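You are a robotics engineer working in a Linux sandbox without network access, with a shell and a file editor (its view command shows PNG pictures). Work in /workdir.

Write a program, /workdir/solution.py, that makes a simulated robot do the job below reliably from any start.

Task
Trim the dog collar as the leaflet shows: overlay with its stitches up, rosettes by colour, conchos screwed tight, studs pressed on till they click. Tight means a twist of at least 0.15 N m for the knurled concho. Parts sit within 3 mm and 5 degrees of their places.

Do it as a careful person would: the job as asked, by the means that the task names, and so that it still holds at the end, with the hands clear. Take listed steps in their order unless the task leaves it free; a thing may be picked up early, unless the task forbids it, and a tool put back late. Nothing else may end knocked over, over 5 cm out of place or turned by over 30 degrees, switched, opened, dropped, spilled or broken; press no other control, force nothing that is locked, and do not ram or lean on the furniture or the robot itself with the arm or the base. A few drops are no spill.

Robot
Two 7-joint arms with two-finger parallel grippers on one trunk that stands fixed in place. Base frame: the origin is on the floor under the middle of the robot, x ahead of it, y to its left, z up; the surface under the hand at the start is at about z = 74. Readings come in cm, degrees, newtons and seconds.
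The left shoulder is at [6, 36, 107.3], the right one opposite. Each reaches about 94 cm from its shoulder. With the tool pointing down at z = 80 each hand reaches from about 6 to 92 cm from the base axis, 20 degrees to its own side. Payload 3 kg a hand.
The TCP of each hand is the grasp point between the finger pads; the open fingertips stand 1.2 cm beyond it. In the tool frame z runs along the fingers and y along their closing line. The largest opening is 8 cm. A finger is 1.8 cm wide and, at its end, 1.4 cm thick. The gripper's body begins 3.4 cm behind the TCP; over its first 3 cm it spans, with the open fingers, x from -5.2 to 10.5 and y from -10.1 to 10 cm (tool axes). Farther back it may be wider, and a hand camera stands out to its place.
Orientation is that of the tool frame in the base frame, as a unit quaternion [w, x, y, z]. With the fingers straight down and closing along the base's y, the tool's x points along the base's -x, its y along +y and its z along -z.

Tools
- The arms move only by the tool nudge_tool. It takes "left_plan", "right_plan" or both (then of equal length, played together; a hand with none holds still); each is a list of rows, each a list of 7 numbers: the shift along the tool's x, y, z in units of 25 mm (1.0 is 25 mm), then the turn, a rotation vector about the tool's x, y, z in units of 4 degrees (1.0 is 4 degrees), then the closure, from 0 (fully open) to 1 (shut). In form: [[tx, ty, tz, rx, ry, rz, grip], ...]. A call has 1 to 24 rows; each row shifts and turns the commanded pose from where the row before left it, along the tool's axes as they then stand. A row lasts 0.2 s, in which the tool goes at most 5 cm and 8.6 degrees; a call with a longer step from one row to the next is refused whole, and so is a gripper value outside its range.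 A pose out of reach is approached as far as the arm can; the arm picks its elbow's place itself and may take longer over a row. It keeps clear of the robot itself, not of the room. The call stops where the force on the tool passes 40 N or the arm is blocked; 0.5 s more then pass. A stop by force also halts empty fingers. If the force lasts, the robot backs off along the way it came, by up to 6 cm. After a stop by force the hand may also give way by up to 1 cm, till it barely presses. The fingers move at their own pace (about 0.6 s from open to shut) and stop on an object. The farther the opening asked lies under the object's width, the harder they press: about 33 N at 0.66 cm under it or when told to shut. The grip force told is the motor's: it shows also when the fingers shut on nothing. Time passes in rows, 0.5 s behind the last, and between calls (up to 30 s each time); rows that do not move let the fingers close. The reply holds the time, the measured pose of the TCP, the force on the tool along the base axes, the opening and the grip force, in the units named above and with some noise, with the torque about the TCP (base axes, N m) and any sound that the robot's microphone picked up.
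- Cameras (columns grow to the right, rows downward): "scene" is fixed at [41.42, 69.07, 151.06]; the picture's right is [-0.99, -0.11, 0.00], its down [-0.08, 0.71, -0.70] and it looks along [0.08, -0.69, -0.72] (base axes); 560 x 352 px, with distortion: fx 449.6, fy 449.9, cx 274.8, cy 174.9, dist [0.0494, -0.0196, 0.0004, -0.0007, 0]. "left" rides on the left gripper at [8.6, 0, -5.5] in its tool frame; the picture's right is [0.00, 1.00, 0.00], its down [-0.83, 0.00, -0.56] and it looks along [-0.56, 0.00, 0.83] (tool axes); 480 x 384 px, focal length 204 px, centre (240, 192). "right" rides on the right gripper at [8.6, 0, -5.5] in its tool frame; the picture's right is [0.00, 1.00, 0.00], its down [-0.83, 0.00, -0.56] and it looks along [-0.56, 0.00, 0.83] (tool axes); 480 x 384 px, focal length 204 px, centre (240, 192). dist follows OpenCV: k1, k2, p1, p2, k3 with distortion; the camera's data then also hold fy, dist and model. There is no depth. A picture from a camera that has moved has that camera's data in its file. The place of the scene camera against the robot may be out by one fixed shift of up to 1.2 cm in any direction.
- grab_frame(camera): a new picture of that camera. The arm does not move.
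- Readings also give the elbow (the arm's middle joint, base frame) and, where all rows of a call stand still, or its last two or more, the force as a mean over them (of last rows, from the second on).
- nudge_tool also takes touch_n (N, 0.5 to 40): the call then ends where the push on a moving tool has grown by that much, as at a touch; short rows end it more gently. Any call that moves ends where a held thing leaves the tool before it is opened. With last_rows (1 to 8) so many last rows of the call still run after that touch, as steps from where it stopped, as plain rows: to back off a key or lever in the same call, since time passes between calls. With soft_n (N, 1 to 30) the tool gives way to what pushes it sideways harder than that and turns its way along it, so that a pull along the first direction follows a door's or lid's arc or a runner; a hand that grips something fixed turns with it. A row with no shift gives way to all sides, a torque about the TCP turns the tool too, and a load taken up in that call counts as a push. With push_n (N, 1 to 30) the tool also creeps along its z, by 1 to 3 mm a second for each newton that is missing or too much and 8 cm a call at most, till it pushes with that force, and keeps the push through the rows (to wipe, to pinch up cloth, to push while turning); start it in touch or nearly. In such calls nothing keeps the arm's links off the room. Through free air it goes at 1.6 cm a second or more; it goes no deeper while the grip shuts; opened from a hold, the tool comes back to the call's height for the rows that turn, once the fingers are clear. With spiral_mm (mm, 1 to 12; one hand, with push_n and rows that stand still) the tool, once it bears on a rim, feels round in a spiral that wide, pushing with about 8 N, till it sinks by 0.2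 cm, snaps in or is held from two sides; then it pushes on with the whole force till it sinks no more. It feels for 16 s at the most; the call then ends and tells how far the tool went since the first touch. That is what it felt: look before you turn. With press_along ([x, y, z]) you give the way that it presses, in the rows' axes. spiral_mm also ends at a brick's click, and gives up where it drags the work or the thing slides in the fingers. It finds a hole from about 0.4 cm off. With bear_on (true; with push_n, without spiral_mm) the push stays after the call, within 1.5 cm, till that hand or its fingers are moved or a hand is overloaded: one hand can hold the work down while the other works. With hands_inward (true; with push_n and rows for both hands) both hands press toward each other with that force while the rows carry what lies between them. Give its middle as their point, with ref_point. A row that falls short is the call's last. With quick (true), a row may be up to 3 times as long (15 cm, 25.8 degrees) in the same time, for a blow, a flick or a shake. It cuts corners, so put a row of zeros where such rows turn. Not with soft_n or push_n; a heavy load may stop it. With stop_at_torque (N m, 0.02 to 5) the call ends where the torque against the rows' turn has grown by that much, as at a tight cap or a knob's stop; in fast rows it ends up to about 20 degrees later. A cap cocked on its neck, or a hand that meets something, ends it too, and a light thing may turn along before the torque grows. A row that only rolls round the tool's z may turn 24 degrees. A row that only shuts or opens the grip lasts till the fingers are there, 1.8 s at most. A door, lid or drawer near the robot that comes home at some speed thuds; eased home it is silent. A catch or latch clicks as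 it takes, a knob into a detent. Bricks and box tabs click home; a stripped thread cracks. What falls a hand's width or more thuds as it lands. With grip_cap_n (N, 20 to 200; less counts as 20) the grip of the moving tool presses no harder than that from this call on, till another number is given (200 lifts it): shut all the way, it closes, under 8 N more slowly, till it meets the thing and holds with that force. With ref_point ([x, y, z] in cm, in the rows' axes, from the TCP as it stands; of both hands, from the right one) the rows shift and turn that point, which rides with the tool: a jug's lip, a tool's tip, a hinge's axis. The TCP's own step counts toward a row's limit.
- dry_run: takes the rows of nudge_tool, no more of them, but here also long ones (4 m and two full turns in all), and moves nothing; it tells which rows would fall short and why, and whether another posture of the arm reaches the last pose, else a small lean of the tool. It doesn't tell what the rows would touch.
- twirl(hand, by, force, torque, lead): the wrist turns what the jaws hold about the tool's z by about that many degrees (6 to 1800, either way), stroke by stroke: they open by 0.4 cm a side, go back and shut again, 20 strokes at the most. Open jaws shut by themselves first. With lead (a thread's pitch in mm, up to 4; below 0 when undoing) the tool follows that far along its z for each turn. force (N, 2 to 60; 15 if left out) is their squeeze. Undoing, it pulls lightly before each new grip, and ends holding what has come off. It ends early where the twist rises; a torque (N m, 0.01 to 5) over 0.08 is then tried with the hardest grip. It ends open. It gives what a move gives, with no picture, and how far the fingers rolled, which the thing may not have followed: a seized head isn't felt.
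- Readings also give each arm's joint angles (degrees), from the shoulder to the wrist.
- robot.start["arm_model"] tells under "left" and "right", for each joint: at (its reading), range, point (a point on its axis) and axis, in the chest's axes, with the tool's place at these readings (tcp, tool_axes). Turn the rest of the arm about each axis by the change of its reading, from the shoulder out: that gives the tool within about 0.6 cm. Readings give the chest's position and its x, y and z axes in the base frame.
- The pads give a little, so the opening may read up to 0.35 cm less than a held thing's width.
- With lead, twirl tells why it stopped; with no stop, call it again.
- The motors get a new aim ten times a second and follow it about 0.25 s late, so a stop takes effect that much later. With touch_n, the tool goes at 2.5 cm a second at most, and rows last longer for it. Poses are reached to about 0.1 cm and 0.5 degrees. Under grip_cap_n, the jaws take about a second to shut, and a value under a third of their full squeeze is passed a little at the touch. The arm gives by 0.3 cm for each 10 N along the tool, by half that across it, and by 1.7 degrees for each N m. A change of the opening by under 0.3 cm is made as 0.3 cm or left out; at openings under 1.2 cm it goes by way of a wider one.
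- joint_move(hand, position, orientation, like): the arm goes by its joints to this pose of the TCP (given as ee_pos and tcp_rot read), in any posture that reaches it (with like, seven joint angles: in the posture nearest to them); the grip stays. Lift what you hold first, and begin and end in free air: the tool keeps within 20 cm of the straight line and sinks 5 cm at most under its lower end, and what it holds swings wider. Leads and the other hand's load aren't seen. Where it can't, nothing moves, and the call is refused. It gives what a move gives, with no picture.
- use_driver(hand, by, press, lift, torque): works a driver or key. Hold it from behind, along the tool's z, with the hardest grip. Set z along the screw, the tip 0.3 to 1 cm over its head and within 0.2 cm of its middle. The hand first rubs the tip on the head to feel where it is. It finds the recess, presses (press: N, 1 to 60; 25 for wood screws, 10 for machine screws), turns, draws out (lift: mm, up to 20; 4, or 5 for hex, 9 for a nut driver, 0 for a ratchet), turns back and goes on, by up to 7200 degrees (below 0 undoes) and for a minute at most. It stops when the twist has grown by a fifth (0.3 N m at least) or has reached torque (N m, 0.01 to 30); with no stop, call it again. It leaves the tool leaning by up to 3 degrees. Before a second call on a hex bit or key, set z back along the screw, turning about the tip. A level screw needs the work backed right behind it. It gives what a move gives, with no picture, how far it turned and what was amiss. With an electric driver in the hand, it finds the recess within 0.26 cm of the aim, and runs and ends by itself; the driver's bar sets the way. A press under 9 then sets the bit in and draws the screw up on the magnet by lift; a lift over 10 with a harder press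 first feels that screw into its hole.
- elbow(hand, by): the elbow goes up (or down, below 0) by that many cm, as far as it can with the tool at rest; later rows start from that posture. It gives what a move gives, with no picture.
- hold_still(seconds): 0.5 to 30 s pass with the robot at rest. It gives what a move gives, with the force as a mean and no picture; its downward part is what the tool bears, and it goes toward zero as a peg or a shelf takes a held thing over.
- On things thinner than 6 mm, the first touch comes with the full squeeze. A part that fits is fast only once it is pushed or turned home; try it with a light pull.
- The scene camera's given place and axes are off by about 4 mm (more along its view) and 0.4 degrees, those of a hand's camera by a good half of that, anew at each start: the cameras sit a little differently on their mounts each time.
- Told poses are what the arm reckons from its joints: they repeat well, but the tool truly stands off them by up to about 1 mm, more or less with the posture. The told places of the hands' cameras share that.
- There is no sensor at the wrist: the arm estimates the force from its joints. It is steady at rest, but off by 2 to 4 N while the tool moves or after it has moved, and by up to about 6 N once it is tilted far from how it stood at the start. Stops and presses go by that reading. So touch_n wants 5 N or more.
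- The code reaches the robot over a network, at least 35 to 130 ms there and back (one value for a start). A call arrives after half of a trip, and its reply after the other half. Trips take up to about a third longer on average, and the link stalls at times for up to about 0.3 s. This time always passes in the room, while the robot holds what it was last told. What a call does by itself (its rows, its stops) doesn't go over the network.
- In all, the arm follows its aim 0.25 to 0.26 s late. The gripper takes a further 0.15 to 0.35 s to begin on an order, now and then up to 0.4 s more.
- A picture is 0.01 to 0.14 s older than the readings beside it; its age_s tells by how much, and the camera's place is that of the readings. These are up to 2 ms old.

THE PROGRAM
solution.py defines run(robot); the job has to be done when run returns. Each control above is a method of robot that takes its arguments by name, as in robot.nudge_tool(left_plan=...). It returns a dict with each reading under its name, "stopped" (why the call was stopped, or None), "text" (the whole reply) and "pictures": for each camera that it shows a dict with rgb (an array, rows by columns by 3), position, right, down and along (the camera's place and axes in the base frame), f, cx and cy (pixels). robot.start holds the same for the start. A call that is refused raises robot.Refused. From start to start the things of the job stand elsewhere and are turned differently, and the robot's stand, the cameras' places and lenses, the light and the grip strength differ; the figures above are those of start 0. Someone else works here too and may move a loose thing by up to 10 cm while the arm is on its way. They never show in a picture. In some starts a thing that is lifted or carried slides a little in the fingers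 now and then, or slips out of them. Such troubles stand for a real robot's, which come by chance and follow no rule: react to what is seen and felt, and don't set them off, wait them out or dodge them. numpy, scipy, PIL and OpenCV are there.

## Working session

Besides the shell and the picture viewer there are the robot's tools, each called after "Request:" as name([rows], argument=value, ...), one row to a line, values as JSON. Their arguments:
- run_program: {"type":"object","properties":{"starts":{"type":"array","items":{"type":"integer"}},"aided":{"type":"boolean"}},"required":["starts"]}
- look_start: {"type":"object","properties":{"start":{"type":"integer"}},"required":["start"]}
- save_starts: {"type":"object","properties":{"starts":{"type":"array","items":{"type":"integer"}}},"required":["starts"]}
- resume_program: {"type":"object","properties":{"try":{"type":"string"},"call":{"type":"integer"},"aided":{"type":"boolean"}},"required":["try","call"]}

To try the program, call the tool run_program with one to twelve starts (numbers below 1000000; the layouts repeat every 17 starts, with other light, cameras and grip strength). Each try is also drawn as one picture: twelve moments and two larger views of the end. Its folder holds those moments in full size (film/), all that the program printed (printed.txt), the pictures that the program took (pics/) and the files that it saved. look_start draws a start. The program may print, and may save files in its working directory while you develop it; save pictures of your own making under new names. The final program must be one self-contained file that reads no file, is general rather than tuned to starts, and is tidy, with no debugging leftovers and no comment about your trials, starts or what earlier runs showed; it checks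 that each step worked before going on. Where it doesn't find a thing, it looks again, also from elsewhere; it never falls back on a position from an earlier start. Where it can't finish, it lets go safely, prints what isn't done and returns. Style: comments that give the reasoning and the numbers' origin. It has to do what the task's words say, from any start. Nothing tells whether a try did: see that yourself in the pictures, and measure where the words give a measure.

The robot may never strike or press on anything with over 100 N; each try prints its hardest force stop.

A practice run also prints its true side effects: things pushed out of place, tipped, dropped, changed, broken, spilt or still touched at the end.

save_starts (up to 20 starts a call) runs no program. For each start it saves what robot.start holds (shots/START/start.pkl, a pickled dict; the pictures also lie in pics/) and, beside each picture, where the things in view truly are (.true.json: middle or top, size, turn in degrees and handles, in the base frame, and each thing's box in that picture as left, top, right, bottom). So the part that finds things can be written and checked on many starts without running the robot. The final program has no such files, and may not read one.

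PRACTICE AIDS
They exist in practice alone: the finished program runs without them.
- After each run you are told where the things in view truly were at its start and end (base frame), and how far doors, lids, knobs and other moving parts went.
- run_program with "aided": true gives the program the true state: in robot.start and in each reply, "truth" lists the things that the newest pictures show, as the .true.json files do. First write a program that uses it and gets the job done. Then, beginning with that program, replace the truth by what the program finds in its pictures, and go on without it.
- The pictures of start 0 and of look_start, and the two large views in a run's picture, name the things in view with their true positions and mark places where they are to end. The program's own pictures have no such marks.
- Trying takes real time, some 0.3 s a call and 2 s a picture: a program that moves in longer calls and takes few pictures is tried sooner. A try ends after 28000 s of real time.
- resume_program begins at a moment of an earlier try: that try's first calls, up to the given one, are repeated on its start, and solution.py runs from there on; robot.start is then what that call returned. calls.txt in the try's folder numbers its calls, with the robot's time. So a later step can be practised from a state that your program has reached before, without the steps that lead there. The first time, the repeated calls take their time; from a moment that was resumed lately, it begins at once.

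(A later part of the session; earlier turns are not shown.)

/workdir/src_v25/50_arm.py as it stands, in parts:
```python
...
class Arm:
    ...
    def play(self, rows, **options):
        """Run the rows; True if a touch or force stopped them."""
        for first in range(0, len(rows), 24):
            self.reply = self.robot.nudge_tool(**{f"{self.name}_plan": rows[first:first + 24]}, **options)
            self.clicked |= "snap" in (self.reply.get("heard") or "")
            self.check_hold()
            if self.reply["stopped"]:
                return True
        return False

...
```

```bash
cd /workdir && grep -A1 -H "since the first touch" runs/*/log.txt | sed -E 's/the commanded pose is now the measured one//; s/stopped in row . \((left|right) hand\)://; s/runs\///; s/log.txt//; s/nudge_tool//; s/it sank and bears again, or is held from two sides/SANK/; s/the (left|right) tool went since the first touch://' | grep -v '^--' | cut -c1-190 | head -130
```

```text
012_start13/:   #140  t168 [57.11, 14.4, 77.31] F [-0.5, 0.2, 1.5] w 3.31 [' [0.03, 0.08, -0.93]', ' SANK; ']
012_start13/-#140 t168 49:54 l onto 4 base-post [0.07 0.08 0.25] collar moved [ 0.05 -0.05  0.05] F [-0.5, 0.2, 1.5]
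013_start0/:   #181  t213 [57.01, 7.86, 77.18] F [-1.5, 0.2, -1.4] w 3.4 [' [0.0, -0.04, -0.93]', ' SANK; ']
013_start0/-#181 t213 11:49 l thread True sunk 1.10 of 0.95 res [-0.01 -0.04  0.09] [-0.41 -0.08 -0.24] F [-1.5, 0.2, -1.4]
013_start0/:   #267  t311 [57.04, -4.93, 77.23] F [-1.4, -0.4, 2.3] w 3.49 [' [-0.04, 0.04, -0.94]', ' SANK; ']
013_start0/-#267 t311 13:55 r thread True sunk 1.10 of 0.95 res [ 0.01 -0.01  0.03] [-0.41 -0.24  0.28] F [-1.4, -0.4, 2.3]
013_start13/:   #175  t203 [56.98, 8.17, 77.3] F [-1.3, 0.1, 1.8] w 3.24 [' [-0.04, 0.02, -0.85]', ' SANK; ']
013_start13/-#175 t203 11:40 l thread True sunk 1.07 of 0.95 res [-0.03  0.07 -0.  ] [-0.08  0.08  0.14] F [-1.3, 0.1, 1.8]
013_start5/:   #176  t196 [52.07, 7.88, 77.2] F [0.0, 0.0, 1.0] w 3.39 [' [-0.02, 0.03, -0.94]', ' SANK; ']
013_start5/-#176 t196 11:21 l thread True sunk 1.11 of 0.95 res [0.   0.02 0.  ] [0.24 0.24 0.14] F [0.0, 0.0, 1.0]
014_start102/:   #191  t207 [57.09, 7.96, 77.29] F [-1.8, 2.0, 0.4] w 3.47 [' [0.05, 0.04, -0.83]', ' SANK; ']
014_start102/-#191 t207 44:11 l thread True sunk 1.05 of 0.95 res [-0.05 -0.04 -0.02] [-0.41  0.24  0.01] F [-1.8, 2.0, 0.4]
014_start102/:   #256  t277 [57.07, -5.13, 77.28] F [2.3, 2.4, 0.7] w 3.47 [' [0.02, -0.26, 0.0]', ' SANK; ']
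014_start102/-#256 t277 46:20 r thread True sunk 1.06 of 0.95 res [-0.    0.02 -0.05] [ 0.16  0.   -0.15] F [2.3, 2.4, 0.7]
014_start114/:   #141  t161 [51.92, 19.48, 77.23] F [1.1, -0.5, 0.5] w 3.34 [' [-0.04, 0.02, -0.9]', ' SANK; ']
014_start114/-#141 t161 43:28 l thread True sunk 1.06 of 0.95 res [-0.02 -0.04 -0.01] [0.08 0.24 0.05] F [1.1, -0.5, 0.5]
014_start114/:   #173  t191 [51.95, 13.08, 77.3] F [-0.1, -0.3, 0.9] w 3.48 [' [-0.01, 0.03, -0.9]', ' SANK; ']
014_start114/-#173 t191 44:14 l thread True sunk 1.08 of 0.95 res [-0.06  0.01  0.  ] [-0.41  0.24 -0.17] F [-0.1, -0.3, 0.9]
014_start114/:   #207  t228 [51.96, 6.34, 77.37] F [-1.0, -0.4, 2.2] w 3.48 [' [-0.07, -0.04, -0.91]', ' SANK; ']
014_start114/-#207 t228 45:03 r thread True sunk 1.02 of 0.95 res [-0.04  0.08 -0.04] [0.   0.16 0.41] F [-1.0, -0.4, 2.2]
014_start114/:   #238  t261 [52.1, -0.18, 77.2] F [-3.2, 2.3, 1.2] w 3.48 [' [0.12, -0.24, 0.0]', ' SANK; ']
014_start114/-#238 t261 46:31 r thread True sunk 1.09 of 0.95 res [-0.03  0.05  0.06] [ 0.08 -0.08 -0.05] F [-3.2, 2.3, 1.2]
014_start114/:   #703  t874 [49.69, 14.0, 77.16] F [0.8, 0.3, 1.0] w 2.27 [' [0.49, 0.12, -0.67]', 'stops so far: 1, the hardest at 40 N', ' SANK; ']
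014_start114/-#703 t874 05:30 l thread True sunk 1.40 of 0.30 res [ 0.72 -5.68 -1.11] [-2.59 -1.14  0.08] F [0.8, 0.3, 1.0]
014_start5/:   #172  t192 [51.91, 7.97, 77.19] F [1.4, 0.2, 1.0] w 3.51 [' [-0.11, 0.25, -0.93]', ' SANK; ']
014_start5/-#172 t192 44:08 l thread True sunk 1.17 of 0.95 res [-0.06 -0.03 -0.02] [-0.08  0.08 -0.12] F [1.4, 0.2, 1.0]
016_start102/:   #619  t698 [56.68, -8.39, 78.84] F [0.0, 0.5, 5.9] w 1.2 [' [-0.37, -0.28, 0.07]']
016_start102/-#619 t698 03:48 l thread False sunk -0.74 of 0.40 col [0.02 0.04 0.03] TRUE brass st d=[ 0.01  0.01 -2.5 ] tilt 0 yaw 17.0
016_start102/:   #663  t757 [56.84, -7.22, 78.76] F [-2.0, -0.1, 6.2] w 1.2 [' [-0.19, 0.97, -0.02]']
016_start102/-#663 t757 05:21 l thread False sunk -0.70 of 0.40 col [-0.03 -0.01  0.01] TRUE brass st d=[-0.13 -0.   -2.5 ] tilt 0 yaw 43.0
016_start102/:   #707  t819 [57.15, -7.4, 78.78] F [0.7, 0.0, 5.6] w 1.2 [' [0.14, 0.71, 0.04]']
016_start102/-#707 t819 07:35 l thread False sunk -0.76 of 0.40 col [-0.02  0.11  0.01] TRUE brass st d=[ 0.05  0.07 -2.4 ] tilt 0 yaw 43.0
016_start102/:   #751  t877 [56.08, -8.51, 78.75] F [1.1, 1.5, 6.6] w 1.2 [' [-1.04, -0.35, -0.03]']
016_start102/-#751 t877 09:41 l thread False sunk -0.69 of 0.40 col [ 0.05 -0.    0.02] TRUE brass st d=[ 0.02  0.06 -2.5 ] tilt 0 yaw 6.0
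016_start102/:   #795  t942 [56.57, -8.25, 78.8] F [2.4, -2.4, 5.9] w 1.2 [' [-0.47, -0.1, 0.07]']
016_start102/-#795 t942 12:14 l thread False sunk -0.72 of 0.40 col [-0.01 -0.01  0.03] TRUE brass st d=[-0.05  0.1  -2.37] tilt 0 yaw 25.0
016_start102/:   #839  t1005 [56.83, -7.82, 78.94] F [-2.8, -1.3, 5.2] w 1.18 [' [-0.17, 0.35, 0.07]']
016_start102/-#839 t1005 15:02 l thread False sunk -0.79 of 0.40 col [-0.04  0.02  0.  ] TRUE brass st d=[ 0.11  0.08 -2.52] tilt 0 yaw 49.0
016_start102/:   #883  t1064 [56.24, -8.18, 78.78] F [0.1, -3.6, 5.9] w 1.19 [' [-0.83, -0.04, 0.04]']
016_start102/-#883 t1064 17:17 l thread False sunk -0.73 of 0.40 col [0.   0.08 0.  ] TRUE brass st d=[ 0.15  0.09 -2.35] tilt 0 yaw 81.0
016_start102/:   #927  t1127 [56.95, -8.24, 78.76] F [3.6, -0.5, 6.1] w 1.19 [' [-0.13, -0.08, 0.04]']
016_start102/-#927 t1127 19:55 l thread False sunk -0.73 of 0.40 col [-0.03 -0.01 -0.01] TRUE brass st d=[ 0.09  0.07 -2.42] tilt 0 yaw 110.0
016_start102/:   #971  t1192 [56.81, -8.37, 78.89] F [4.0, -1.8, 5.6] w 1.16 [' [-0.21, -0.21, 0.07]']
016_start102/-#971 t1192 22:25 l thread False sunk -0.73 of 0.40 col [-0.02  0.06  0.04] TRUE brass st d=[-0.11  0.01 -2.48] tilt 0 yaw 143.0
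016_start12/:   #574  t710 [51.92, 16.08, 77.89] F [1.4, 1.1, -0.1] w 1.12 [' [-0.14, 0.01, 0.01]', ' SANK; ']
016_start12/-#574 t710 02:49 l thread False sunk 0.23 of 0.40 col [-0.01 -0.09 -0.01] TRUE brass st d=[ 0.02  0.05 -0.15] tilt 3 yaw 113.0
016_start12/:   #744  t901 [51.99, 3.3, 78.8] F [1.3, -0.6, 6.9] w 1.19 [' [-0.04, 0.21, 0.0]']
016_start12/-#744 t901 07:59 l thread False sunk -0.69 of 0.40 col [-0.03 -0.06  0.02] TRUE brass st d=[ 0.04  0.15 -0.02] tilt 0 yaw 0.0
016_start12/:   #788  t964 [51.92, 4.44, 77.58] F [-1.0, -1.8, 0.6] w 1.19 [' [-0.16, 1.23, -1.17]', ' SANK; ']
016_start12/-#788 t964 10:25 l thread True sunk 0.51 of 0.40 col [0.02 0.05 0.04] TRUE brass st d=[-0.01  0.06 -0.05] tilt 0 yaw -1.0
016_start12/:   #828  t1022 [51.66, 3.12, 78.93] F [0.9, 2.0, 8.1] w 1.12 [' [-0.33, 0.01, 0.11]']
016_start12/-#828 t1022 13:18 l thread False sunk -0.82 of 0.40 col [-0.05 -0.05  0.03] TRUE brass st d=[ 0.01 -0.01 -2.49] tilt 0 yaw 130.0
016_start12/:   #872  t1079 [51.11, 3.04, 78.73] F [0.6, -2.0, 7.8] w 1.15 [' [-0.97, -0.17, 0.06]']
016_start12/-#872 t1079 15:38 l thread False sunk -0.72 of 0.40 col [0.02 0.03 0.02] TRUE brass st d=[ 0.04  0.16 -2.45] tilt 0 yaw 136.0
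016_start12/:   #916  t1138 [50.98, 3.19, 78.75] F [2.2, -2.2, 6.0] w 1.12 [' [-1.04, 0.0, -0.06]']
016_start12/-#916 t1138 18:14 l thread False sunk -0.69 of 0.40 col [-0.01 -0.06  0.01] TRUE brass st d=[-0.01  0.05 -2.41] tilt 0 yaw 149.0
016_start12/:   #960  t1196 [50.99, 3.17, 78.75] F [-0.8, -0.3, 6.8] w 1.12 [' [-1.02, 0.01, -0.08]']
016_start12/-#960 t1196 20:40 l thread False sunk -0.68 of 0.40 col [-0.06 -0.01 -0.01] TRUE brass st d=[ 0.03  0.05 -2.49] tilt 0 yaw 176.0
016_start12/:   #1077  t1339 [50.99, 2.82, 78.75] F [2.4, -3.4, 6.6] w 1.12 [' [-1.02, -0.28, -0.1]']
016_start12/-#1077 t1339 23:56 l thread False sunk -0.62 of 0.40 col [-0.04 -0.09  0.01] TRUE brass st d=[ 0.04  0.15 -2.44] tilt 0 yaw -157.0
016_start5/:   #431  t461 [51.91, -8.57, 77.47] F [2.0, 0.4, 0.7] w 1.16 [' [-0.18, -0.08, -0.27]', ' SANK; ']
016_start5/-#431 t461 58:09 r thread True sunk 0.54 of 0.40 col [0.08 0.08 0.01] TRUE brass st d=[-0.03  0.1   0.05] tilt 1 yaw 21.0
017_start35/:   #192  t225 [57.01, 7.81, 77.23] F [-1.3, 1.8, -0.2] w 3.46 [' [0.01, 0.03, -0.83]', ' SANK; ']
017_start35/-#192 t225 41:40 l thread True sunk 1.08 of 0.95 col [ 0.03 -0.06  0.02] TRUE red leat d=[-0.   -0.01  0.13] tilt 1 yaw -90.0
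017_start41/:   #155  t180 [56.91, 19.26, 77.35] F [0.6, -2.0, -0.1] w 3.46 [' [-0.18, 0.02, 0.01]', ' SANK; ']
017_start41/-#155 t180 41:02 l thread True sunk 1.06 of 0.95 col [-0.01 -0.04  0.01] TRUE teal lea d=[-0.06 -0.12 -0.01] tilt 0 yaw -90.0
018_start43/:   #147  t182 [61.89, 14.58, 77.15] F [-2.0, -1.0, -0.4] w 3.48 [' [-0.14, 0.2, -0.01]', ' SANK; ']
018_start43/-#147 t182 40:05 l thread True sunk 1.08 of 0.95 col [-0.05 -0.04 -0.02] TRUE teal lea d=[-0.05 -0.11  0.06] tilt 1 yaw -90.0
018_start43/:   #267  t325 [61.97, -4.92, 77.2] F [1.4, 0.5, 5.0] w 3.48 [' [-0.03, -0.12, -0.03]']
018_start43/-#267 t325 45:19 r thread True sunk 1.14 of 0.95 col [-0.01  0.09  0.  ] TRUE red leat d=[0.14 0.04 0.07] tilt 1 yaw -90.0
018_start43/:   #338  t408 [62.04, -11.31, 77.3] F [0.7, 2.0, 1.8] w 3.32 [' [-0.02, -0.11, -0.99]', ' SANK; ']
018_start43/-#338 t408 47:24 r thread True sunk 1.15 of 0.95 col [-0.01  0.02 -0.01] TRUE teal lea d=[0.12 0.03 0.02] tilt 0 yaw -74.0
018_start44/:   #135  t161 [62.01, 19.23, 77.16] F [-1.8, 0.4, 0.7] w 3.49 [' [-0.02, -0.02, -0.89]', ' SANK; ']
018_start44/-#135 t161 39:15 l thread True sunk 1.14 of 0.95 col [-0.04 -0.05  0.03] TRUE teal lea d=[ 0.1  -0.02  0.07] tilt 0 yaw -89.0
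018_start44/:   #255  t278 [61.95, 0.15, 77.35] F [-0.4, 0.0, 1.1] w 3.48 [' [-0.03, -0.05, -0.91]', ' SANK; ']
018_start44/-#255 t278 42:04 r thread True sunk 1.03 of 0.95 col [ 0.    0.02 -0.03] TRUE red leat d=[-0.09  0.09  0.01] tilt 0 yaw -91.0
018_start44/:   #727  t862 [61.94, 9.65, 77.78] F [-1.9, -0.8, 0.9] w 1.13 [' [-0.11, 0.19, -0.38]', ' SANK; ']
018_start44/-#727 t862 01:07 l thread True sunk 0.37 of 0.40 col [-0.03 -0.03  0.05] TRUE brass st d=[ 0.05  0.05 -0.07] tilt 1 yaw -27.0
018_start47/:   #198  t236 [56.96, 14.45, 77.26] F [-0.8, -2.5, 7.8] w 3.48 [' [-0.13, 0.04, -0.04]']
018_start47/-#198 t236 41:44 l thread True sunk 1.14 of 0.95 col [ 0.02 -0.04  0.01] TRUE teal lea d=[-0.04 -0.08  0.04] tilt 1 yaw -91.0
019_start17/:   #138  t156 [57.0, 14.26, 77.23] F [-1.1, -0.2, 2.2] w 3.51 [' [-0.09, 0.01, -0.94]', ' SANK; ']
019_start17/-#138 t156 44:10 l thread True sunk 1.08 of 0.95 col [ 0.03 -0.03 -0.03] TRUE red leat d=[-0.23 -0.06  0.02] tilt 1 yaw -90.0
019_start17/:   #229  t256 [56.99, 8.08, 77.59] F [1.5, 0.8, 1.6] w 3.21 [' [-0.07, -0.14, -0.34]', ' SANK; ']
019_start17/-#229 t256 47:10 r thread True sunk 0.97 of 0.95 col [-0.07 -0.09 -0.04] TRUE cream le d=[0.03 0.29 0.19] tilt 9 yaw -15.0
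019_start24/:   #234  t282 [56.87, 13.14, 77.25] F [2.3, 1.4, 5.7] w 3.46 [' [-0.11, 0.11, -0.03]']
019_start24/-#234 t282 48:29 l thread True sunk 1.27 of 0.95 col [-0.01 -0.01  0.03] TRUE red leat d=[ 0.01 -0.09  0.25] tilt 3 yaw 179.0
019_start24/:   #1551  t1828 [56.87, 3.2, 77.7] F [1.1, 1.8, -1.4] w 1.12 [' [-0.16, 0.01, -0.37]', ' SANK; ']
019_start24/-#1551 t1828 28:13 l thread True sunk 0.42 of 0.40 col [0.   0.01 0.01] TRUE brass st d=[0.04 0.06 0.07] tilt 1 yaw -154.0
019_start25/:   #676  t730 [56.9, -3.71, 78.25] F [1.5, -1.6, -0.9] w 2.15 [' [-0.08, -0.14, -0.4]', ' SANK; ']
019_start25/-#676 t730 59:42 r thread True sunk 0.28 of 0.30 col [-0.03  0.04 -0.01] TRUE knurled  d=[-0.01  0.12  0.01] tilt 0 yaw -111.0
019_start25/:   #2668  t3123 [56.64, -5.92, 77.58] F [1.7, -1.2, 0.7] w 1.13 [' [-0.31, 0.87, -0.49]', ' SANK; ']
019_start25/-#2668 t3123 03:18 l thread True sunk 0.58 of 0.40 col [-0.06 -0.    0.03] TRUE brass st d=[-0.02  0.05  0.01] tilt 92 yaw 112.0
019_start29/:   #135  t152 [52.08, 19.35, 77.25] F [-1.0, -1.4, -0.5] w 3.48 [' [0.04, 0.0, -0.88]', ' SANK; ']
019_start29/-#135 t152 43:54 l thread True sunk 1.09 of 0.95 col [-0.03 -0.05 -0.01] TRUE teal lea d=[ 0.13 -0.07  0.04] tilt 0 yaw -90.0
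019_start29/:   #224  t251 [51.9, 13.16, 77.7] F [1.1, -0.9, 9.8] w 3.48 [' [-0.15, 0.24, -0.01]']
019_start29/-#224 t251 47:48 l thread False sunk 0.64 of 0.95 col [-0.   -0.07  0.02] TRUE red leat d=[ 0.06 -0.07  0.05] tilt 1 yaw -90.0
019_start29/:   #820  t896 [51.94, 6.54, 78.29] F [-0.7, -1.1, 7.5] w 2.16 [' [-0.17, -0.04, -0.43]']
019_start29/-#820 t896 06:28 r thread True sunk 0.33 of 0.30 col [0.04 0.03 0.01] TRUE knurled  d=[-0.12  0.   -0.01] tilt 0 yaw 21.0
019_start29/:   #2040  t2290 [52.21, -8.73, 77.43] F [-0.9, 0.7, 0.5] w 1.14 [' [0.13, 0.75, -0.5]', 'stops so far: 1, the hardest at 40 N', ' SANK; ']
019_start29/-#2040 t2290 43:29 l thread True sunk 0.56 of 0.40 col [0.06 0.02 0.02] TRUE brass st d=[ 0.07 -0.    0.03] tilt 91 yaw -90.0
022_start28/:   #175  t199 [61.99, 12.96, 77.31] F [0.4, 0.7, 1.4] w 3.43 [' [-0.09, 0.05, -0.93]', ' SANK; ']
022_start28/-#175 t199 45:23 l thread True sunk 1.02 of 0.95 col [ 0.03 -0.06 -0.  ] TRUE red leat d=[-0.07 -0.15 -0.04] tilt 1 yaw -127.0
022_start32/:   #138  t164 [67.05, 9.44, 77.18] F [0.4, 0.6, 0.5] w 3.5 [' [-0.06, 0.03, -0.91]', ' SANK; ']
022_start32/-#138 t164 44:28 l thread True sunk 1.09 of 0.95 col [-0.05 -0.07 -0.02] TRUE teal lea d=[-0.02 -0.24  0.  ] tilt 1 yaw -90.0
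022_start32/:   #176  t199 [67.02, 2.95, 77.15] F [0.9, 1.9, -0.5] w 3.5 [' [-0.07, 0.03, -0.9]', ' SANK; ']
022_start32/-#176 t199 45:25 l thread True sunk 1.08 of 0.95 col [ 0.02 -0.09 -0.01] TRUE red leat d=[-0.07 -0.22  0.05] tilt 1 yaw -90.0
022_start32/:   #216  t243 [67.05, -3.61, 77.18] F [0.2, 1.8, -0.5] w 3.5 [' [0.04, 0.01, -0.92]', ' SANK; ']
022_start32/-#216 t243 46:43 r thread True sunk 1.07 of 0.95 col [-0.04 -0.06  0.03] TRUE cream le d=[ 0.07  0.26 -0.02] tilt 0 yaw -90.0
022_start34/:   #508  t598 [56.91, -4.59, 77.36] F [-1.4, -0.3, -0.3] w 3.49 [' [-0.08, -0.04, -0.91]', ' SANK; ']
022_start34/-#508 t598 54:49 r thread True sunk 1.19 of 0.95 col [-0.02 -0.03  0.01] TRUE red leat d=[0.03 0.13 0.12] tilt 10 yaw 1.0
022_start48/:   #138  t178 [56.94, 14.58, 77.18] F [-1.0, 3.3, 7.6] w 3.48 [' [-0.07, 0.14, -0.02]']
022_start48/-#138 t178 45:33 l thread True sunk 1.09 of 0.95 col [-0.01 -0.03  0.03] TRUE teal lea d=[-0.02 -0.25  0.03] tilt 1 yaw -90.0
022_start48/:   #176  t216 [56.95, 8.05, 77.19] F [0.9, -1.1, 1.0] w 3.48 [' [-0.08, 0.03, -0.89]', ' SANK; ']
022_start48/-#176 t216 46:42 l thread True sunk 1.05 of 0.95 col [0.   0.01 0.  ] TRUE red leat d=[ 0.03 -0.16  0.06] tilt 0 yaw -90.0
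022_start48/:   #304  t364 [56.94, -4.9, 77.28] F [2.2, -2.7, 6.3] w 3.48 [' [-0.16, 0.2, -0.15]']
022_start48/-#304 t364 52:44 r thread True sunk 1.19 of 0.95 col [-0.01  0.05 -0.01] TRUE red leat d=[-0.01 -0.06  0.25] tilt 11 yaw -2.0
024_start4/:   #131  t175 [66.78, -3.89, 77.09] F [-0.1, 2.0, 6.0] w 2.54 [' [-0.18, -0.3, -0.01]']
024_start4/-#131 t175 47:31 r thread True sunk 0.97 of 1.10 col
028_start10/:   #138  t170 [61.93, 19.19, 77.17] F [1.6, 1.0, 0.1] w 3.48 [' [-0.21, 0.03, 0.01]', ' SANK; ']
028_start10/-#138 t170 23:24 l thread True sunk 1.12 of 0.95 col [-0.   -0.03  0.02] TRUE teal lea d=[ 0.09 -0.06  0.07] tilt 1 yaw -90.0
028_start10/:   #384  t455 [61.91, 12.77, 77.45] F [1.2, 1.2, 0.3] w 3.48 [' [-0.08, -0.13, 0.02]', ' SANK; ']
028_start10/-#384 t455 29:14 r thread True sunk 0.77 of 0.95 col [-0.02 -0.08  0.03] TRUE red leat d=[-0.09  0.03  0.04] tilt 1 yaw -90.0
028_start10/:   #552  t639 [61.99, -0.23, 77.44] F [-0.1, 1.3, 1.1] w 3.48 [' [-0.05, -0.26, -0.98]', ' SANK; ']
028_start10/-#552 t639 33:34 l thread True sunk 1.19 of 0.95 col [-0.01 -0.02  0.01] TRUE red leat d=[0.05 0.28 0.09] tilt 4 yaw 89.0
028_start13/:   #274  t312 [56.94, 1.33, 77.26] F [0.3, -0.5, 0.9] w 3.48 [' [-0.05, -0.07, -0.91]', ' SANK; ']
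028_start13/-#274 t312 26:28 r thread True sunk 1.05 of 0.95 col [-0.03 -0.01  0.01] TRUE cream le d=[0.09 0.22 0.02] tilt 0 yaw -90.0
028_start3/:   #138  t160 [62.01, 19.22, 77.23] F [-1.4, 0.6, 2.3] w 3.46 [' [-0.01, 0.02, -0.9]', ' SANK; ']
028_start3/-#138 t160 23:22 l thread True sunk 1.13 of 0.95 col [-0.04 -0.06  0.01] TRUE teal lea d=[0.04 0.04 0.08] tilt 1 yaw -90.0
028_start6/:   #300  t316 [52.06, -3.48, 77.12] F [-1.4, -1.0, 0.2] w 3.47 [' [-0.05, -0.03, -0.87]', ' SANK; ']
028_start6/-#300 t316 26:42 r thread True sunk 1.08 of 0.95 col [ 0.04 -0.01 -0.  ] TRUE cream le d=[ 0.01 -0.12  0.08] tilt 1 yaw -90.0
```

```bash
cd /workdir && grep -h " thread " runs/01[5-9]*/log.txt runs/02*/log.txt | sed -E 's/.*thread (True|False) sunk (-?[0-9.]+) of ([0-9.]+).*/\3 \2 \1/' | python3 -c "
import sys,collections,numpy as np
d=collections.defaultdict(list)
for l in sys.stdin:
    a=l.split()
    if len(a)==3: d[a[0]].append(float(a[1]))
for k,v in d.items(): v=np.sort(v); print(k,len(v),v[:12],np.percentile(v,[5,25,50,75,95,100]))
"; grep -n "CONCHO\b.*=\|STUD\b.*=\|ROSETTE\b.*=" -A2 src/30_shape.py | head -20
```

```text
1.10 33 [0.97 1.08 1.08 1.11 1.12 1.13 1.13 1.13 1.13 1.13 1.14 1.14] [1.08  1.13  1.15  1.18  1.264 1.31 ]
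0.40 109 [-0.82 -0.79 -0.76 -0.74 -0.74 -0.73 -0.73 -0.73 -0.72 -0.72 -0.7  -0.69] [-0.73  0.36  0.4   0.43  0.47  0.58]
0.95 112 [0.64 0.77 0.82 0.93 0.97 0.97 0.97 0.99 0.99 1.   1.   1.  ] [0.97   1.03   1.06   1.09   1.1545 1.27  ]
0.30 65 [-0.99  0.27  0.27  0.27  0.28  0.28  0.28  0.28  0.28  0.28  0.28  0.29] [0.272 0.29  0.32  0.34  0.37  0.41 ]
76:CONCHO = Shape([(0, 0, 0), (0.27, 0, 1), (1.16, 0, 1), (1.16, 0.9, 1), (0.32, 1.3, 1), (0, 1.3, 0)], fluted=(2, 3))
77:STUD = Shape([(0, 0, 0), (0.24, 0, 1), (0.655, 0, 1), (0.655, 0.72, 1), (0.35, 1.04, 0), (0.12, 1.2, 0), (0, 1.2, 0)])
78:ROSETTE = Shape([(0, 0, 0), (0.28, 0, 1), (1.74, 0, 1), (1.74, 0.4, 0.6), (0.28, 0.4, 1), (0, 0.4, 0)])
79-PETALS = 12
80-
```

```bash
cd /workdir && cat src/20_view.py src/45_survey.py; sed -n 1,75p src/40_collar.py
```

```text
# ---------------------------------------------------------------- pictures
class View:
    """A hand camera's picture, with the tool's pose and the correction of the camera's place."""

    def __init__(self, picture, tool, opening, correction):
        self.rgb = picture["rgb"].astype(np.float32)
        self.focal = picture["f"]
        self.middle = np.array([picture["cx"], picture["cy"]]) - 0.5      # told from the pixels' corner
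        axes = np.column_stack([picture[name] for name in ("right", "down", "along")])
        self.told = pose(picture["position"], axes)
        self.tool = tool
        self.correct(correction)
        self.clear = self._clear_of_hand(opening)
        self._fields = {}

    def correct(self, correction):
        self.camera = moved(self.told, correction)
        self.eye = self.camera[:3, 3]

    def depth(self, points):
        return np.maximum((np.asarray(points) - self.eye) @ self.camera[:3, 2], 0.1)

    def project(self, points):
        across = (np.asarray(points) - self.eye) @ self.camera[:3, :2]
        return self.middle + self.focal * across / self.depth(points)[..., None]

    def on_level(self, pixel, z):
        """Where the ray through a pixel meets the level z."""
        ray = self.camera[:3, :3] @ np.append((pixel - self.middle) / self.focal, 1)
        return self.eye + ray * (z - self.eye[2]) / ray[2]

    @staticmethod
    def read(image, pixels):
        """Values between the pixels; zero outside the picture."""
        flat = np.reshape(pixels, (-1, 2)).astype(np.float32)
        width = 1024                                  # cv2.remap takes only maps of a limited side
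        padded = np.pad(flat, ((0, -len(flat) % width), (0, 0))).reshape(-1, width, 2)
        values = cv2.remap(image, padded, None, cv2.INTER_LINEAR).reshape(-1, *image.shape[2:])
        return values[:len(flat)].reshape(np.shape(pixels)[:-1] + image.shape[2:])

    def sample(self, image, points):
        return self.read(image, self.project(points))

    def shows(self, points):
        return self.sample(self.clear, points) > 0.99

    def _clear_of_hand(self, opening):
        """1 where the picture shows the room, 0 on the fingers and the gripper's body."""
        clear = np.ones(self.rgb.shape[:2], np.float32)
        clear[364:] = 0
        # Sections through a finger: tool z, half width, inner and outer face beyond the opening.
        sections = [(1.25, 0.95, 0, 1.5), (-1.0, 1.0, 0, 1.7), (-3.4, 1.3, 0.5, 3.2)]
        for side, (a, b) in product((-1, 1), zip(sections, sections[1:])):
            corners = [(x, side * (opening / 2 + y), z) for z, half, *faces in (a, b)
                       for x in (-half, half) for y in faces]
            hull = cv2.convexHull(self.project(apply(self.tool, corners)).round().astype(np.int32))
            cv2.fillConvexPoly(clear, hull, 0)
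        return cv2.erode(clear, np.ones((3, 3)))

    def edge_field(self, blur):
        """Each pixel's edge direction as (cos, sin) of twice its angle, so that it has no sign.

        Dividing by the contrast nearby makes faint and glaring edges count alike. Shiny parts
        need that: they are brighter than their ground in one place and darker in the next.
        """
        if not self._fields:
            image = cv2.GaussianBlur(np.log(self.rgb + 25), (0, 0), 0.8)
            dy, dx = np.gradient(image, axis=(0, 1))
            field = np.dstack([(dx * dx - dy * dy).sum(-1), 2 * (dx * dy).sum(-1)])
            energy = (dx * dx + dy * dy).sum(-1)
            grain = 4 * np.median(energy)
            self._fields[0] = field * (self.clear / (cv2.GaussianBlur(energy, (0, 0), 2.5) + grain))[..., None]
        if blur not in self._fields:
            self._fields[blur] = cv2.GaussianBlur(self._fields[0], (0, 0), blur)
        return self._fields[blur]


def warmth(rgb):
    """Red against blue: high for wood, brass and the overlay, near zero for board and collar."""
    return (rgb[..., 0] - rgb[..., 2]) / (rgb.sum(-1) + 60)


# ---------------------------------------------------------------- finding the loose parts
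# Each kind's colour is a range of log(red / green), log(blue / green) and log lightness, all
# against the grey board: what the parts showed under different cameras, widened.
Kind = namedtuple("Kind", "shape low high")
KINDS = {
    "teal rosette": Kind(ROSETTE, (-2.0, -0.12, -1.2), (-0.5, 0.25, 0.4)),
    "red rosette": Kind(ROSETTE, (0.55, -0.25, -1.3), (1.6, 0.2, 0.2)),
    "cream rosette": Kind(ROSETTE, (-0.05, -0.28, -0.1), (0.19, -0.02, 1.3)),
    "concho": Kind(CONCHO, (-0.13, -0.15, -0.7), (0.14, 0.1, 1.2)),
    "stud": Kind(STUD, (0.0, -1.2, -1.3), (0.45, -0.17, 0.25)),
}
Loose = namedtuple("Loose", "kind centre likeness")


class Bench:
    """The board and the table under it, placed by the collar's frame."""

    def __init__(self, collar):
        self.collar = collar
        self.top = collar[2, 3] - COLLAR_THICK

    def at(self, x, y, height=0.0):
        """The point so far from the middle post and so high over the board."""
        return np.append(apply(self.collar, (x, y, 0))[:2], self.top + height)

    def local(self, points):
        return (np.asarray(points) - self.collar[:3, 3]) @ self.collar[:3, :3]

    def within(self, points, xs, ys, margin=0.0):
        x, y, _ = np.moveaxis(self.local(points), -1, 0)
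        return (x > xs[0] - margin) & (x < xs[1] + margin) & (y > ys[0] - margin) & (y < ys[1] + margin)

    def on_jig(self, point):
        return self.within(point, *JIG, 0.5)

    def ground(self, points, margin=-0.3):
        """The height of table, board, jig or overlay under the points, each widened by the margin."""
        steps = ((BOARD_X, BOARD_Y, BOARD_THICK), (*JIG, COLLAR_THICK), (*OVERLAY_AREA, OVERLAY_SIZE[2]))
        return self.top - BOARD_THICK + sum(step * self.within(points, xs, ys, margin) for xs, ys, step in steps)

    def hides(self, view, centre):
        """Whether the board stands between the camera and the foot of a part on the table."""
        foot = np.append(centre[:2], self.ground(centre, 0))
        return foot[2] < self.top and self.within(view.on_level(view.project(foot), self.top), BOARD_X, BOARD_Y)

    def white(self, view, near=None):
        """The grey board's colour in this view: it tells the camera's colour cast and exposure.

        Glare and the arm's shadow change it from place to place, so it can be taken near a point.
        """
        points = apply(self.collar, grid(np.r_[-17:-4, 4:11], np.arange(-34, 35), [-COLLAR_THICK]))
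        points = points[view.shows(points)]
        if near is not None:
            points = points[np.argsort(np.linalg.norm(points - near, axis=1))[:100]]
        return np.median(view.sample(view.rgb, points), axis=0) if len(points) > 10 else np.median(view.rgb, (0, 1))


def blobs(view, bench, radius):
    """Places where edges run all ways within the radius; the straight edges of the board don't."""
    cell = 0.1
    xs, ys = np.arange(BOARD_X[0] - 6, BOARD_X[1] + 4, cell), np.arange(BOARD_Y[0] - 5, BOARD_Y[1] + 5, cell)
    points = apply(bench.collar, grid(xs, ys, [0.3])).reshape(len(xs), len(ys), 3)
    plan = cv2.GaussianBlur(view.sample(np.log(view.rgb + 25), points), (0, 0), 1.0)
    rays = unit(points - view.eye)
    usable = cv2.erode((view.shows(points) & (rays[..., 2] < -0.55)).astype(np.float32), np.ones((7, 7)))
    dx, dy = np.gradient(plan, axis=(0, 1))
    soften = usable / np.sqrt((dx * dx + dy * dy).sum(-1) + 0.03 ** 2)
    blur = 0.7 * radius / cell
    xx, xy, yy = (cv2.GaussianBlur(p.sum(-1) * soften, (0, 0), blur) for p in (dx * dx, dx * dy, dy * dy))
    weaker = xx + yy - np.hypot(xx - yy, 2 * xy)
    peaks = (weaker == cv2.dilate(weaker, np.ones((15, 15)))) & (weaker * usable > 0.03)     # parts give 0.05 and more
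    return points[peaks]


def has_colour(view, bench, name, centres):
    """For each of these neighbouring centres, whether the view has this kind's colour about it."""
    kind = KINDS[name]
    rings = centres[:, None] + 0.6 * kind.shape.radius * CIRCLE
    colours = logs_of(view.sample(view.rgb, rings), bench.white(view, centres.mean(0)))
    # Leather is evenly coloured; metal only on the whole, between its highlights.
    low, high = np.percentile(colours, (10, 90) if kind.shape is ROSETTE else (50, 50), axis=1)
    return np.all((low > kind.low) & (high < kind.high), axis=-1)


def metal_on_jig(view, bench, kind):
    """On the jig a part's wall mirrors its ground and its edges are faint, so there it is found by its colour."""
    points = apply(bench.collar, grid(span(3.6, 0.1), span(21, 0.1), [0.9])).reshape(73, -1, 3)
    red, blue, light = np.moveaxis(logs_of(view.sample(view.rgb, points), bench.white(view)), -1, 0)
    yellow = -(red + blue) * (red > 0)                                # brass gives about 0.5, wood 0.2, the overlay 0
    grey = 1.0 * ((abs(red) < 0.15) & (abs(blue) < 0.15) & (light > -0.6))            # the collar is far darker
    tint = (yellow if kind == "stud" else grey) * view.shows(points)
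    tint -= cv2.blur(tint, (41, 1)).clip(0)                           # rails and board stay the same along the collar
    share = cv2.GaussianBlur((tint > 0.2).astype(np.float32), (0, 0), 5.3 * KINDS[kind].shape.radius)
    # Studs give 0.4 and more, posts 0.3. Corners of grey board give up to 0.6, and more at the jig's edges.
    enough = share > 0.35 if kind == "stud" else (share > 0.6) & bench.within(points, (-2.9, 2.9), (-16.5, 16.5))
    peaks = (share == cv2.dilate(share, np.ones((11, 11)))) & enough
    return [Loose(kind, centre, value) for centre, value in zip(points[peaks], share[peaks])]


def spot(view, bench):
    """The parts that a view from above shows, to within about half a cm."""
    seen = []
    near, nearer = grid(span(1.6, 0.16), span(1.6, 0.16), [0]), grid(span(0.12, 0.04), span(0.12, 0.04), [0])
    for shape in (ROSETTE, CONCHO, STUD):
        axes = directions([0, 30] if shape is ROSETTE else [0, 50, 90, 180], 45)
        for blob in blobs(view, bench, shape.radius):
            blob = view.on_level(view.project(blob), bench.ground(blob) + 0.7)
            for name in (name for name in KINDS if KINDS[name].shape is shape):
                shifts = near[has_colour(view, bench, name, blob + near)]
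                if len(shifts) > 5:
                    rough = [best_shift(shape, [view], blob, axis, shifts, 1.0) for axis in axes]
                    rough.sort(key=lambda part: -part.score)
                    parts = [best_shift(shape, [view], part.centre, part.axis, nearer, 0.7) for part in rough[:4]]
                    judged = [Loose(name, part.centre, likeness(shape, view, part)) for part in parts]
                    seen.append(max(judged, key=lambda part: part.likeness))
    return seen


# ---------------------------------------------------------------- the collar and the overlay
def find_jig(view):
    """The collar's rough frame, from the two pale rails that flank it; None if they don't show."""
    cell, top = 0.25, TABLE_Z + BOARD_THICK + COLLAR_THICK
    xs, ys = np.arange(25, 95, cell), np.arange(-50, 50, cell)
    points = grid(xs, ys, [top]).reshape(len(xs), len(ys), 3)
    plan = np.clip(view.sample(warmth(view.rgb) * view.clear, points), -0.1, 0.2)
    offsets = grid(span(20, cell), span(32, cell), [0]).reshape(161, -1, 3)
    best = (0.05, None)                               # the rails give 0.12 and more
    for yaw in span(25, 1):
        local = offsets @ turn(yaw * UP)
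        x, y = abs(local[..., 0]), local[..., 1]
        rails = (x > RAIL_X[0]) & (x < RAIL_X[1]) & (y > RAIL_Y[0]) & (y < RAIL_Y[1])
        around = (x < RAIL_X[1] + 1.5) & (y > RAIL_Y[0] - 3) & (y < RAIL_Y[1] + 3) & ~rails
        score = cv2.filter2D(plan, -1, rails / rails.sum() - around / around.sum(), borderType=cv2.BORDER_CONSTANT)
        if score.max() > best[0]:
            best = (score.max(), pose(points.reshape(-1, 3)[score.argmax()], turn(yaw * UP)))
    return best[1]


def post_marks(view, collar):
    """Tall posts near the camera: their middles in the collar's frame, and their pixels."""
    middles, pixels = [], []
    shifts = grid(span(0.9, 0.05), span(1.4, 0.05), [0])
    warm = cv2.GaussianBlur(warmth(view.rgb), (0, 0), 1.0)
    for post in TALL_POSTS:
        line = grid([0], [post * POST_PITCH], np.linspace(0, TALL_POST, 7))
        points = apply(collar, line + shifts[:, None])
        if view.depth(points[len(points) // 2, 3]) > 18 or view.shows(points).mean() < 0.9:
            continue
        brass = view.sample(warm, points).mean(1)
        # Rails are warm too, but unlike a post they stay so along the collar.
        along = 0.7 * collar[:3, 1]
        brass -= np.maximum(view.sample(warm, points + along).mean(1), view.sample(warm, points - along).mean(1))
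        if brass.max() > 0.04:
            middles.append(line[3])
            pixels.append(view.project(points[brass > 0.6 * brass.max(), 3].mean(0)))
    return np.reshape(middles, (-1, 3)), np.reshape(pixels, (-1, 2))


def stitch_marks(view, strap, seams, reach=0.3):
    """Points on a strap's seams in its own frame, and the pixels where the picture has them.

    Only a seam varies with the stitches' pitch. So across the strap it lies where that wave is
    strongest, and the wave's phase tells its place along the strap, to within one stitch.
    """
    middles = grid([-seams.offset, seams.offset], np.arange(seams.first + 0.7, seams.last - 0.7, 0.8), [0])
    scale = view.project(apply(strap, middles + (0, seams.pitch, 0))) - view.project(apply(strap, middles))
    middles = middles[(np.hypot(*scale.T) > 5) & view.shows(apply(strap, middles))]
    across, along = span(reach, 0.025), span(1.5 * seams.pitch, seams.pitch / 12)
    points = apply(strap, middles[:, None] + grid(across, along, [0])).reshape(-1, len(across), len(along), 3)
    window = np.hanning(len(along)) / np.hanning(len(along)).sum()
    patch = view.sample(view.rgb[..., 1:].mean(-1), points)
    patch -= (patch @ window)[..., None]
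    wave = patch @ (window * np.exp(-2j * np.pi * along / seams.pitch))
    power = abs(wave) ** 2
    weight = np.maximum(power - 0.4 * power.max(1, keepdims=True), 0) + 1e-9
    weight /= weight.sum(1, keepdims=True)
    purity = 2 * (weight * power).sum(1) / ((weight * (patch ** 2 @ window)).sum(1) + 4)
    phase = (weight * wave).sum(1) * np.exp(-2j * np.pi * (middles[:, 1] - seams.phase) / seams.pitch)
    offsets = np.column_stack([weight @ across, -np.angle(phase) / (2 * np.pi) * seams.pitch, np.zeros(len(middles))])
    good = (purity > 0.65) & (weight[:, [0, -1]].sum(1) < 0.02) & view.shows(points).all((1, 2))
    return middles[good], view.project(apply(strap, middles + offsets))[good]


def fit(misses, leeway, noise):
    """Parameters that make the misses (in pixels) small, each held near zero by its leeway.

    Returns them with the share of marks that fit. Marks that are far off count less and less.
    """
    leeway = np.array(leeway, float)

    def residuals(scaled, weights):
        return np.append(weights[:, None] * misses(scaled * leeway) / noise, scaled)
```

```bash
cd /workdir && sed -n 75,120p src/40_collar.py && cat x_ro.py | head -50
```

```text
    scaled, weights = np.zeros(len(leeway)), np.ones(len(misses(0 * leeway)))
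    for softness in (8, 4, 2, 2, 2):
        scaled = least_squares(residuals, scaled, args=(weights,), method="lm").x
        distances = np.linalg.norm(misses(scaled * leeway), axis=1) / noise
        weights = 1 / np.sqrt(1 + (distances / softness) ** 2)
    return scaled * leeway, np.mean(distances < 3) if len(distances) else 0.0


def calibrate(views, collar):
    """The camera's correction and the collar's frame that make all views agree; None if none do.

    The collar's height is taken as known. The posts come first, since the stitches repeat every
    5 mm and so can only refine a place that is right to 2 mm.
    """
    correction = np.zeros(6)
    for by_posts in (True, True, False, False):
        marks = [post_marks(v, collar) if by_posts else stitch_marks(v, collar, COLLAR_SEAMS) for v in views]

        def misses(change):
            frame = moved(collar, change[:6])
            rows = []
            for view, (points, pixels), stray in zip(views, marks, change[12:].reshape(-1, 3)):
                view.correct(change[6:12])
                rows.append(view.project(apply(frame, points) + stray) - pixels)
            return np.vstack(rows)

        # Leeway of the collar, of the camera, and of each view for the arm's own small errors.
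        leeway = [1, 1, 0.001, 0.2, 0.2, 2] + [0.3] * 6 + [0.02] * 3 * len(views)
        change, share = fit(misses, leeway, 1.0 if by_posts else 0.4)
        count = len(misses(change))
        collar, correction = moved(collar, change[:6]), change[6:12]
    return (correction, collar) if share > 0.7 and count > 8 * len(views) else None


def finger_middle(view):
    """Where the shut fingers meet, along the tool's y: their black pads lie evenly about it."""
    ys = span(1.5, 0.01)
    points = apply(view.tool, grid([0.6], ys, np.linspace(0, 0.9, 10))).reshape(len(ys), -1, 3)
    slope = np.gradient(np.log(view.sample(view.rgb, points).mean((1, 2)) + 10))
    widths = np.arange(70, 100)                       # each pad shows about 0.85 cm wide
    middles = np.arange(-30, 31) + len(ys) // 2
    even = [np.maximum(-slope[i - widths], 0) @ np.maximum(slope[i + widths], 0) for i in middles]
    return ys[middles[np.argmax(even)]]


import random
ST = dict(n=0, rng=None)
_h0 = Job.hover
def _h(self, post, height, offset=np.eye(4)):
    arm = self.arm
    if arm.held:
        rng = ST['rng'] = ST['rng'] or random.Random(str(arm.correction) + 'r')
        ST['n'] += 1
        if ST['n'] in (2, 5):
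            x, y = rng.uniform(-2, 7), post * POST_PITCH + rng.uniform(-4, 4)
            arm.travel(aim(arm.bench.at(x, y, TRAVEL), arm.usual_yaw() + rng.uniform(-15, 15)))
            print('DROP', arm.held.kind, 'at %.1f %.1f' % (x, y))
            arm.open(arm.held_width + 0.7); arm.play(arm.still(3))
            raise Trouble('induced drop')
    return _h0(self, post, height, offset)
Job.hover = _h
def work(job):
    job.prepare(); job.lay_overlay(); job.set_rosettes()
    job.arm.travel(job.arm.tool); job.use(job.arms[1])
```

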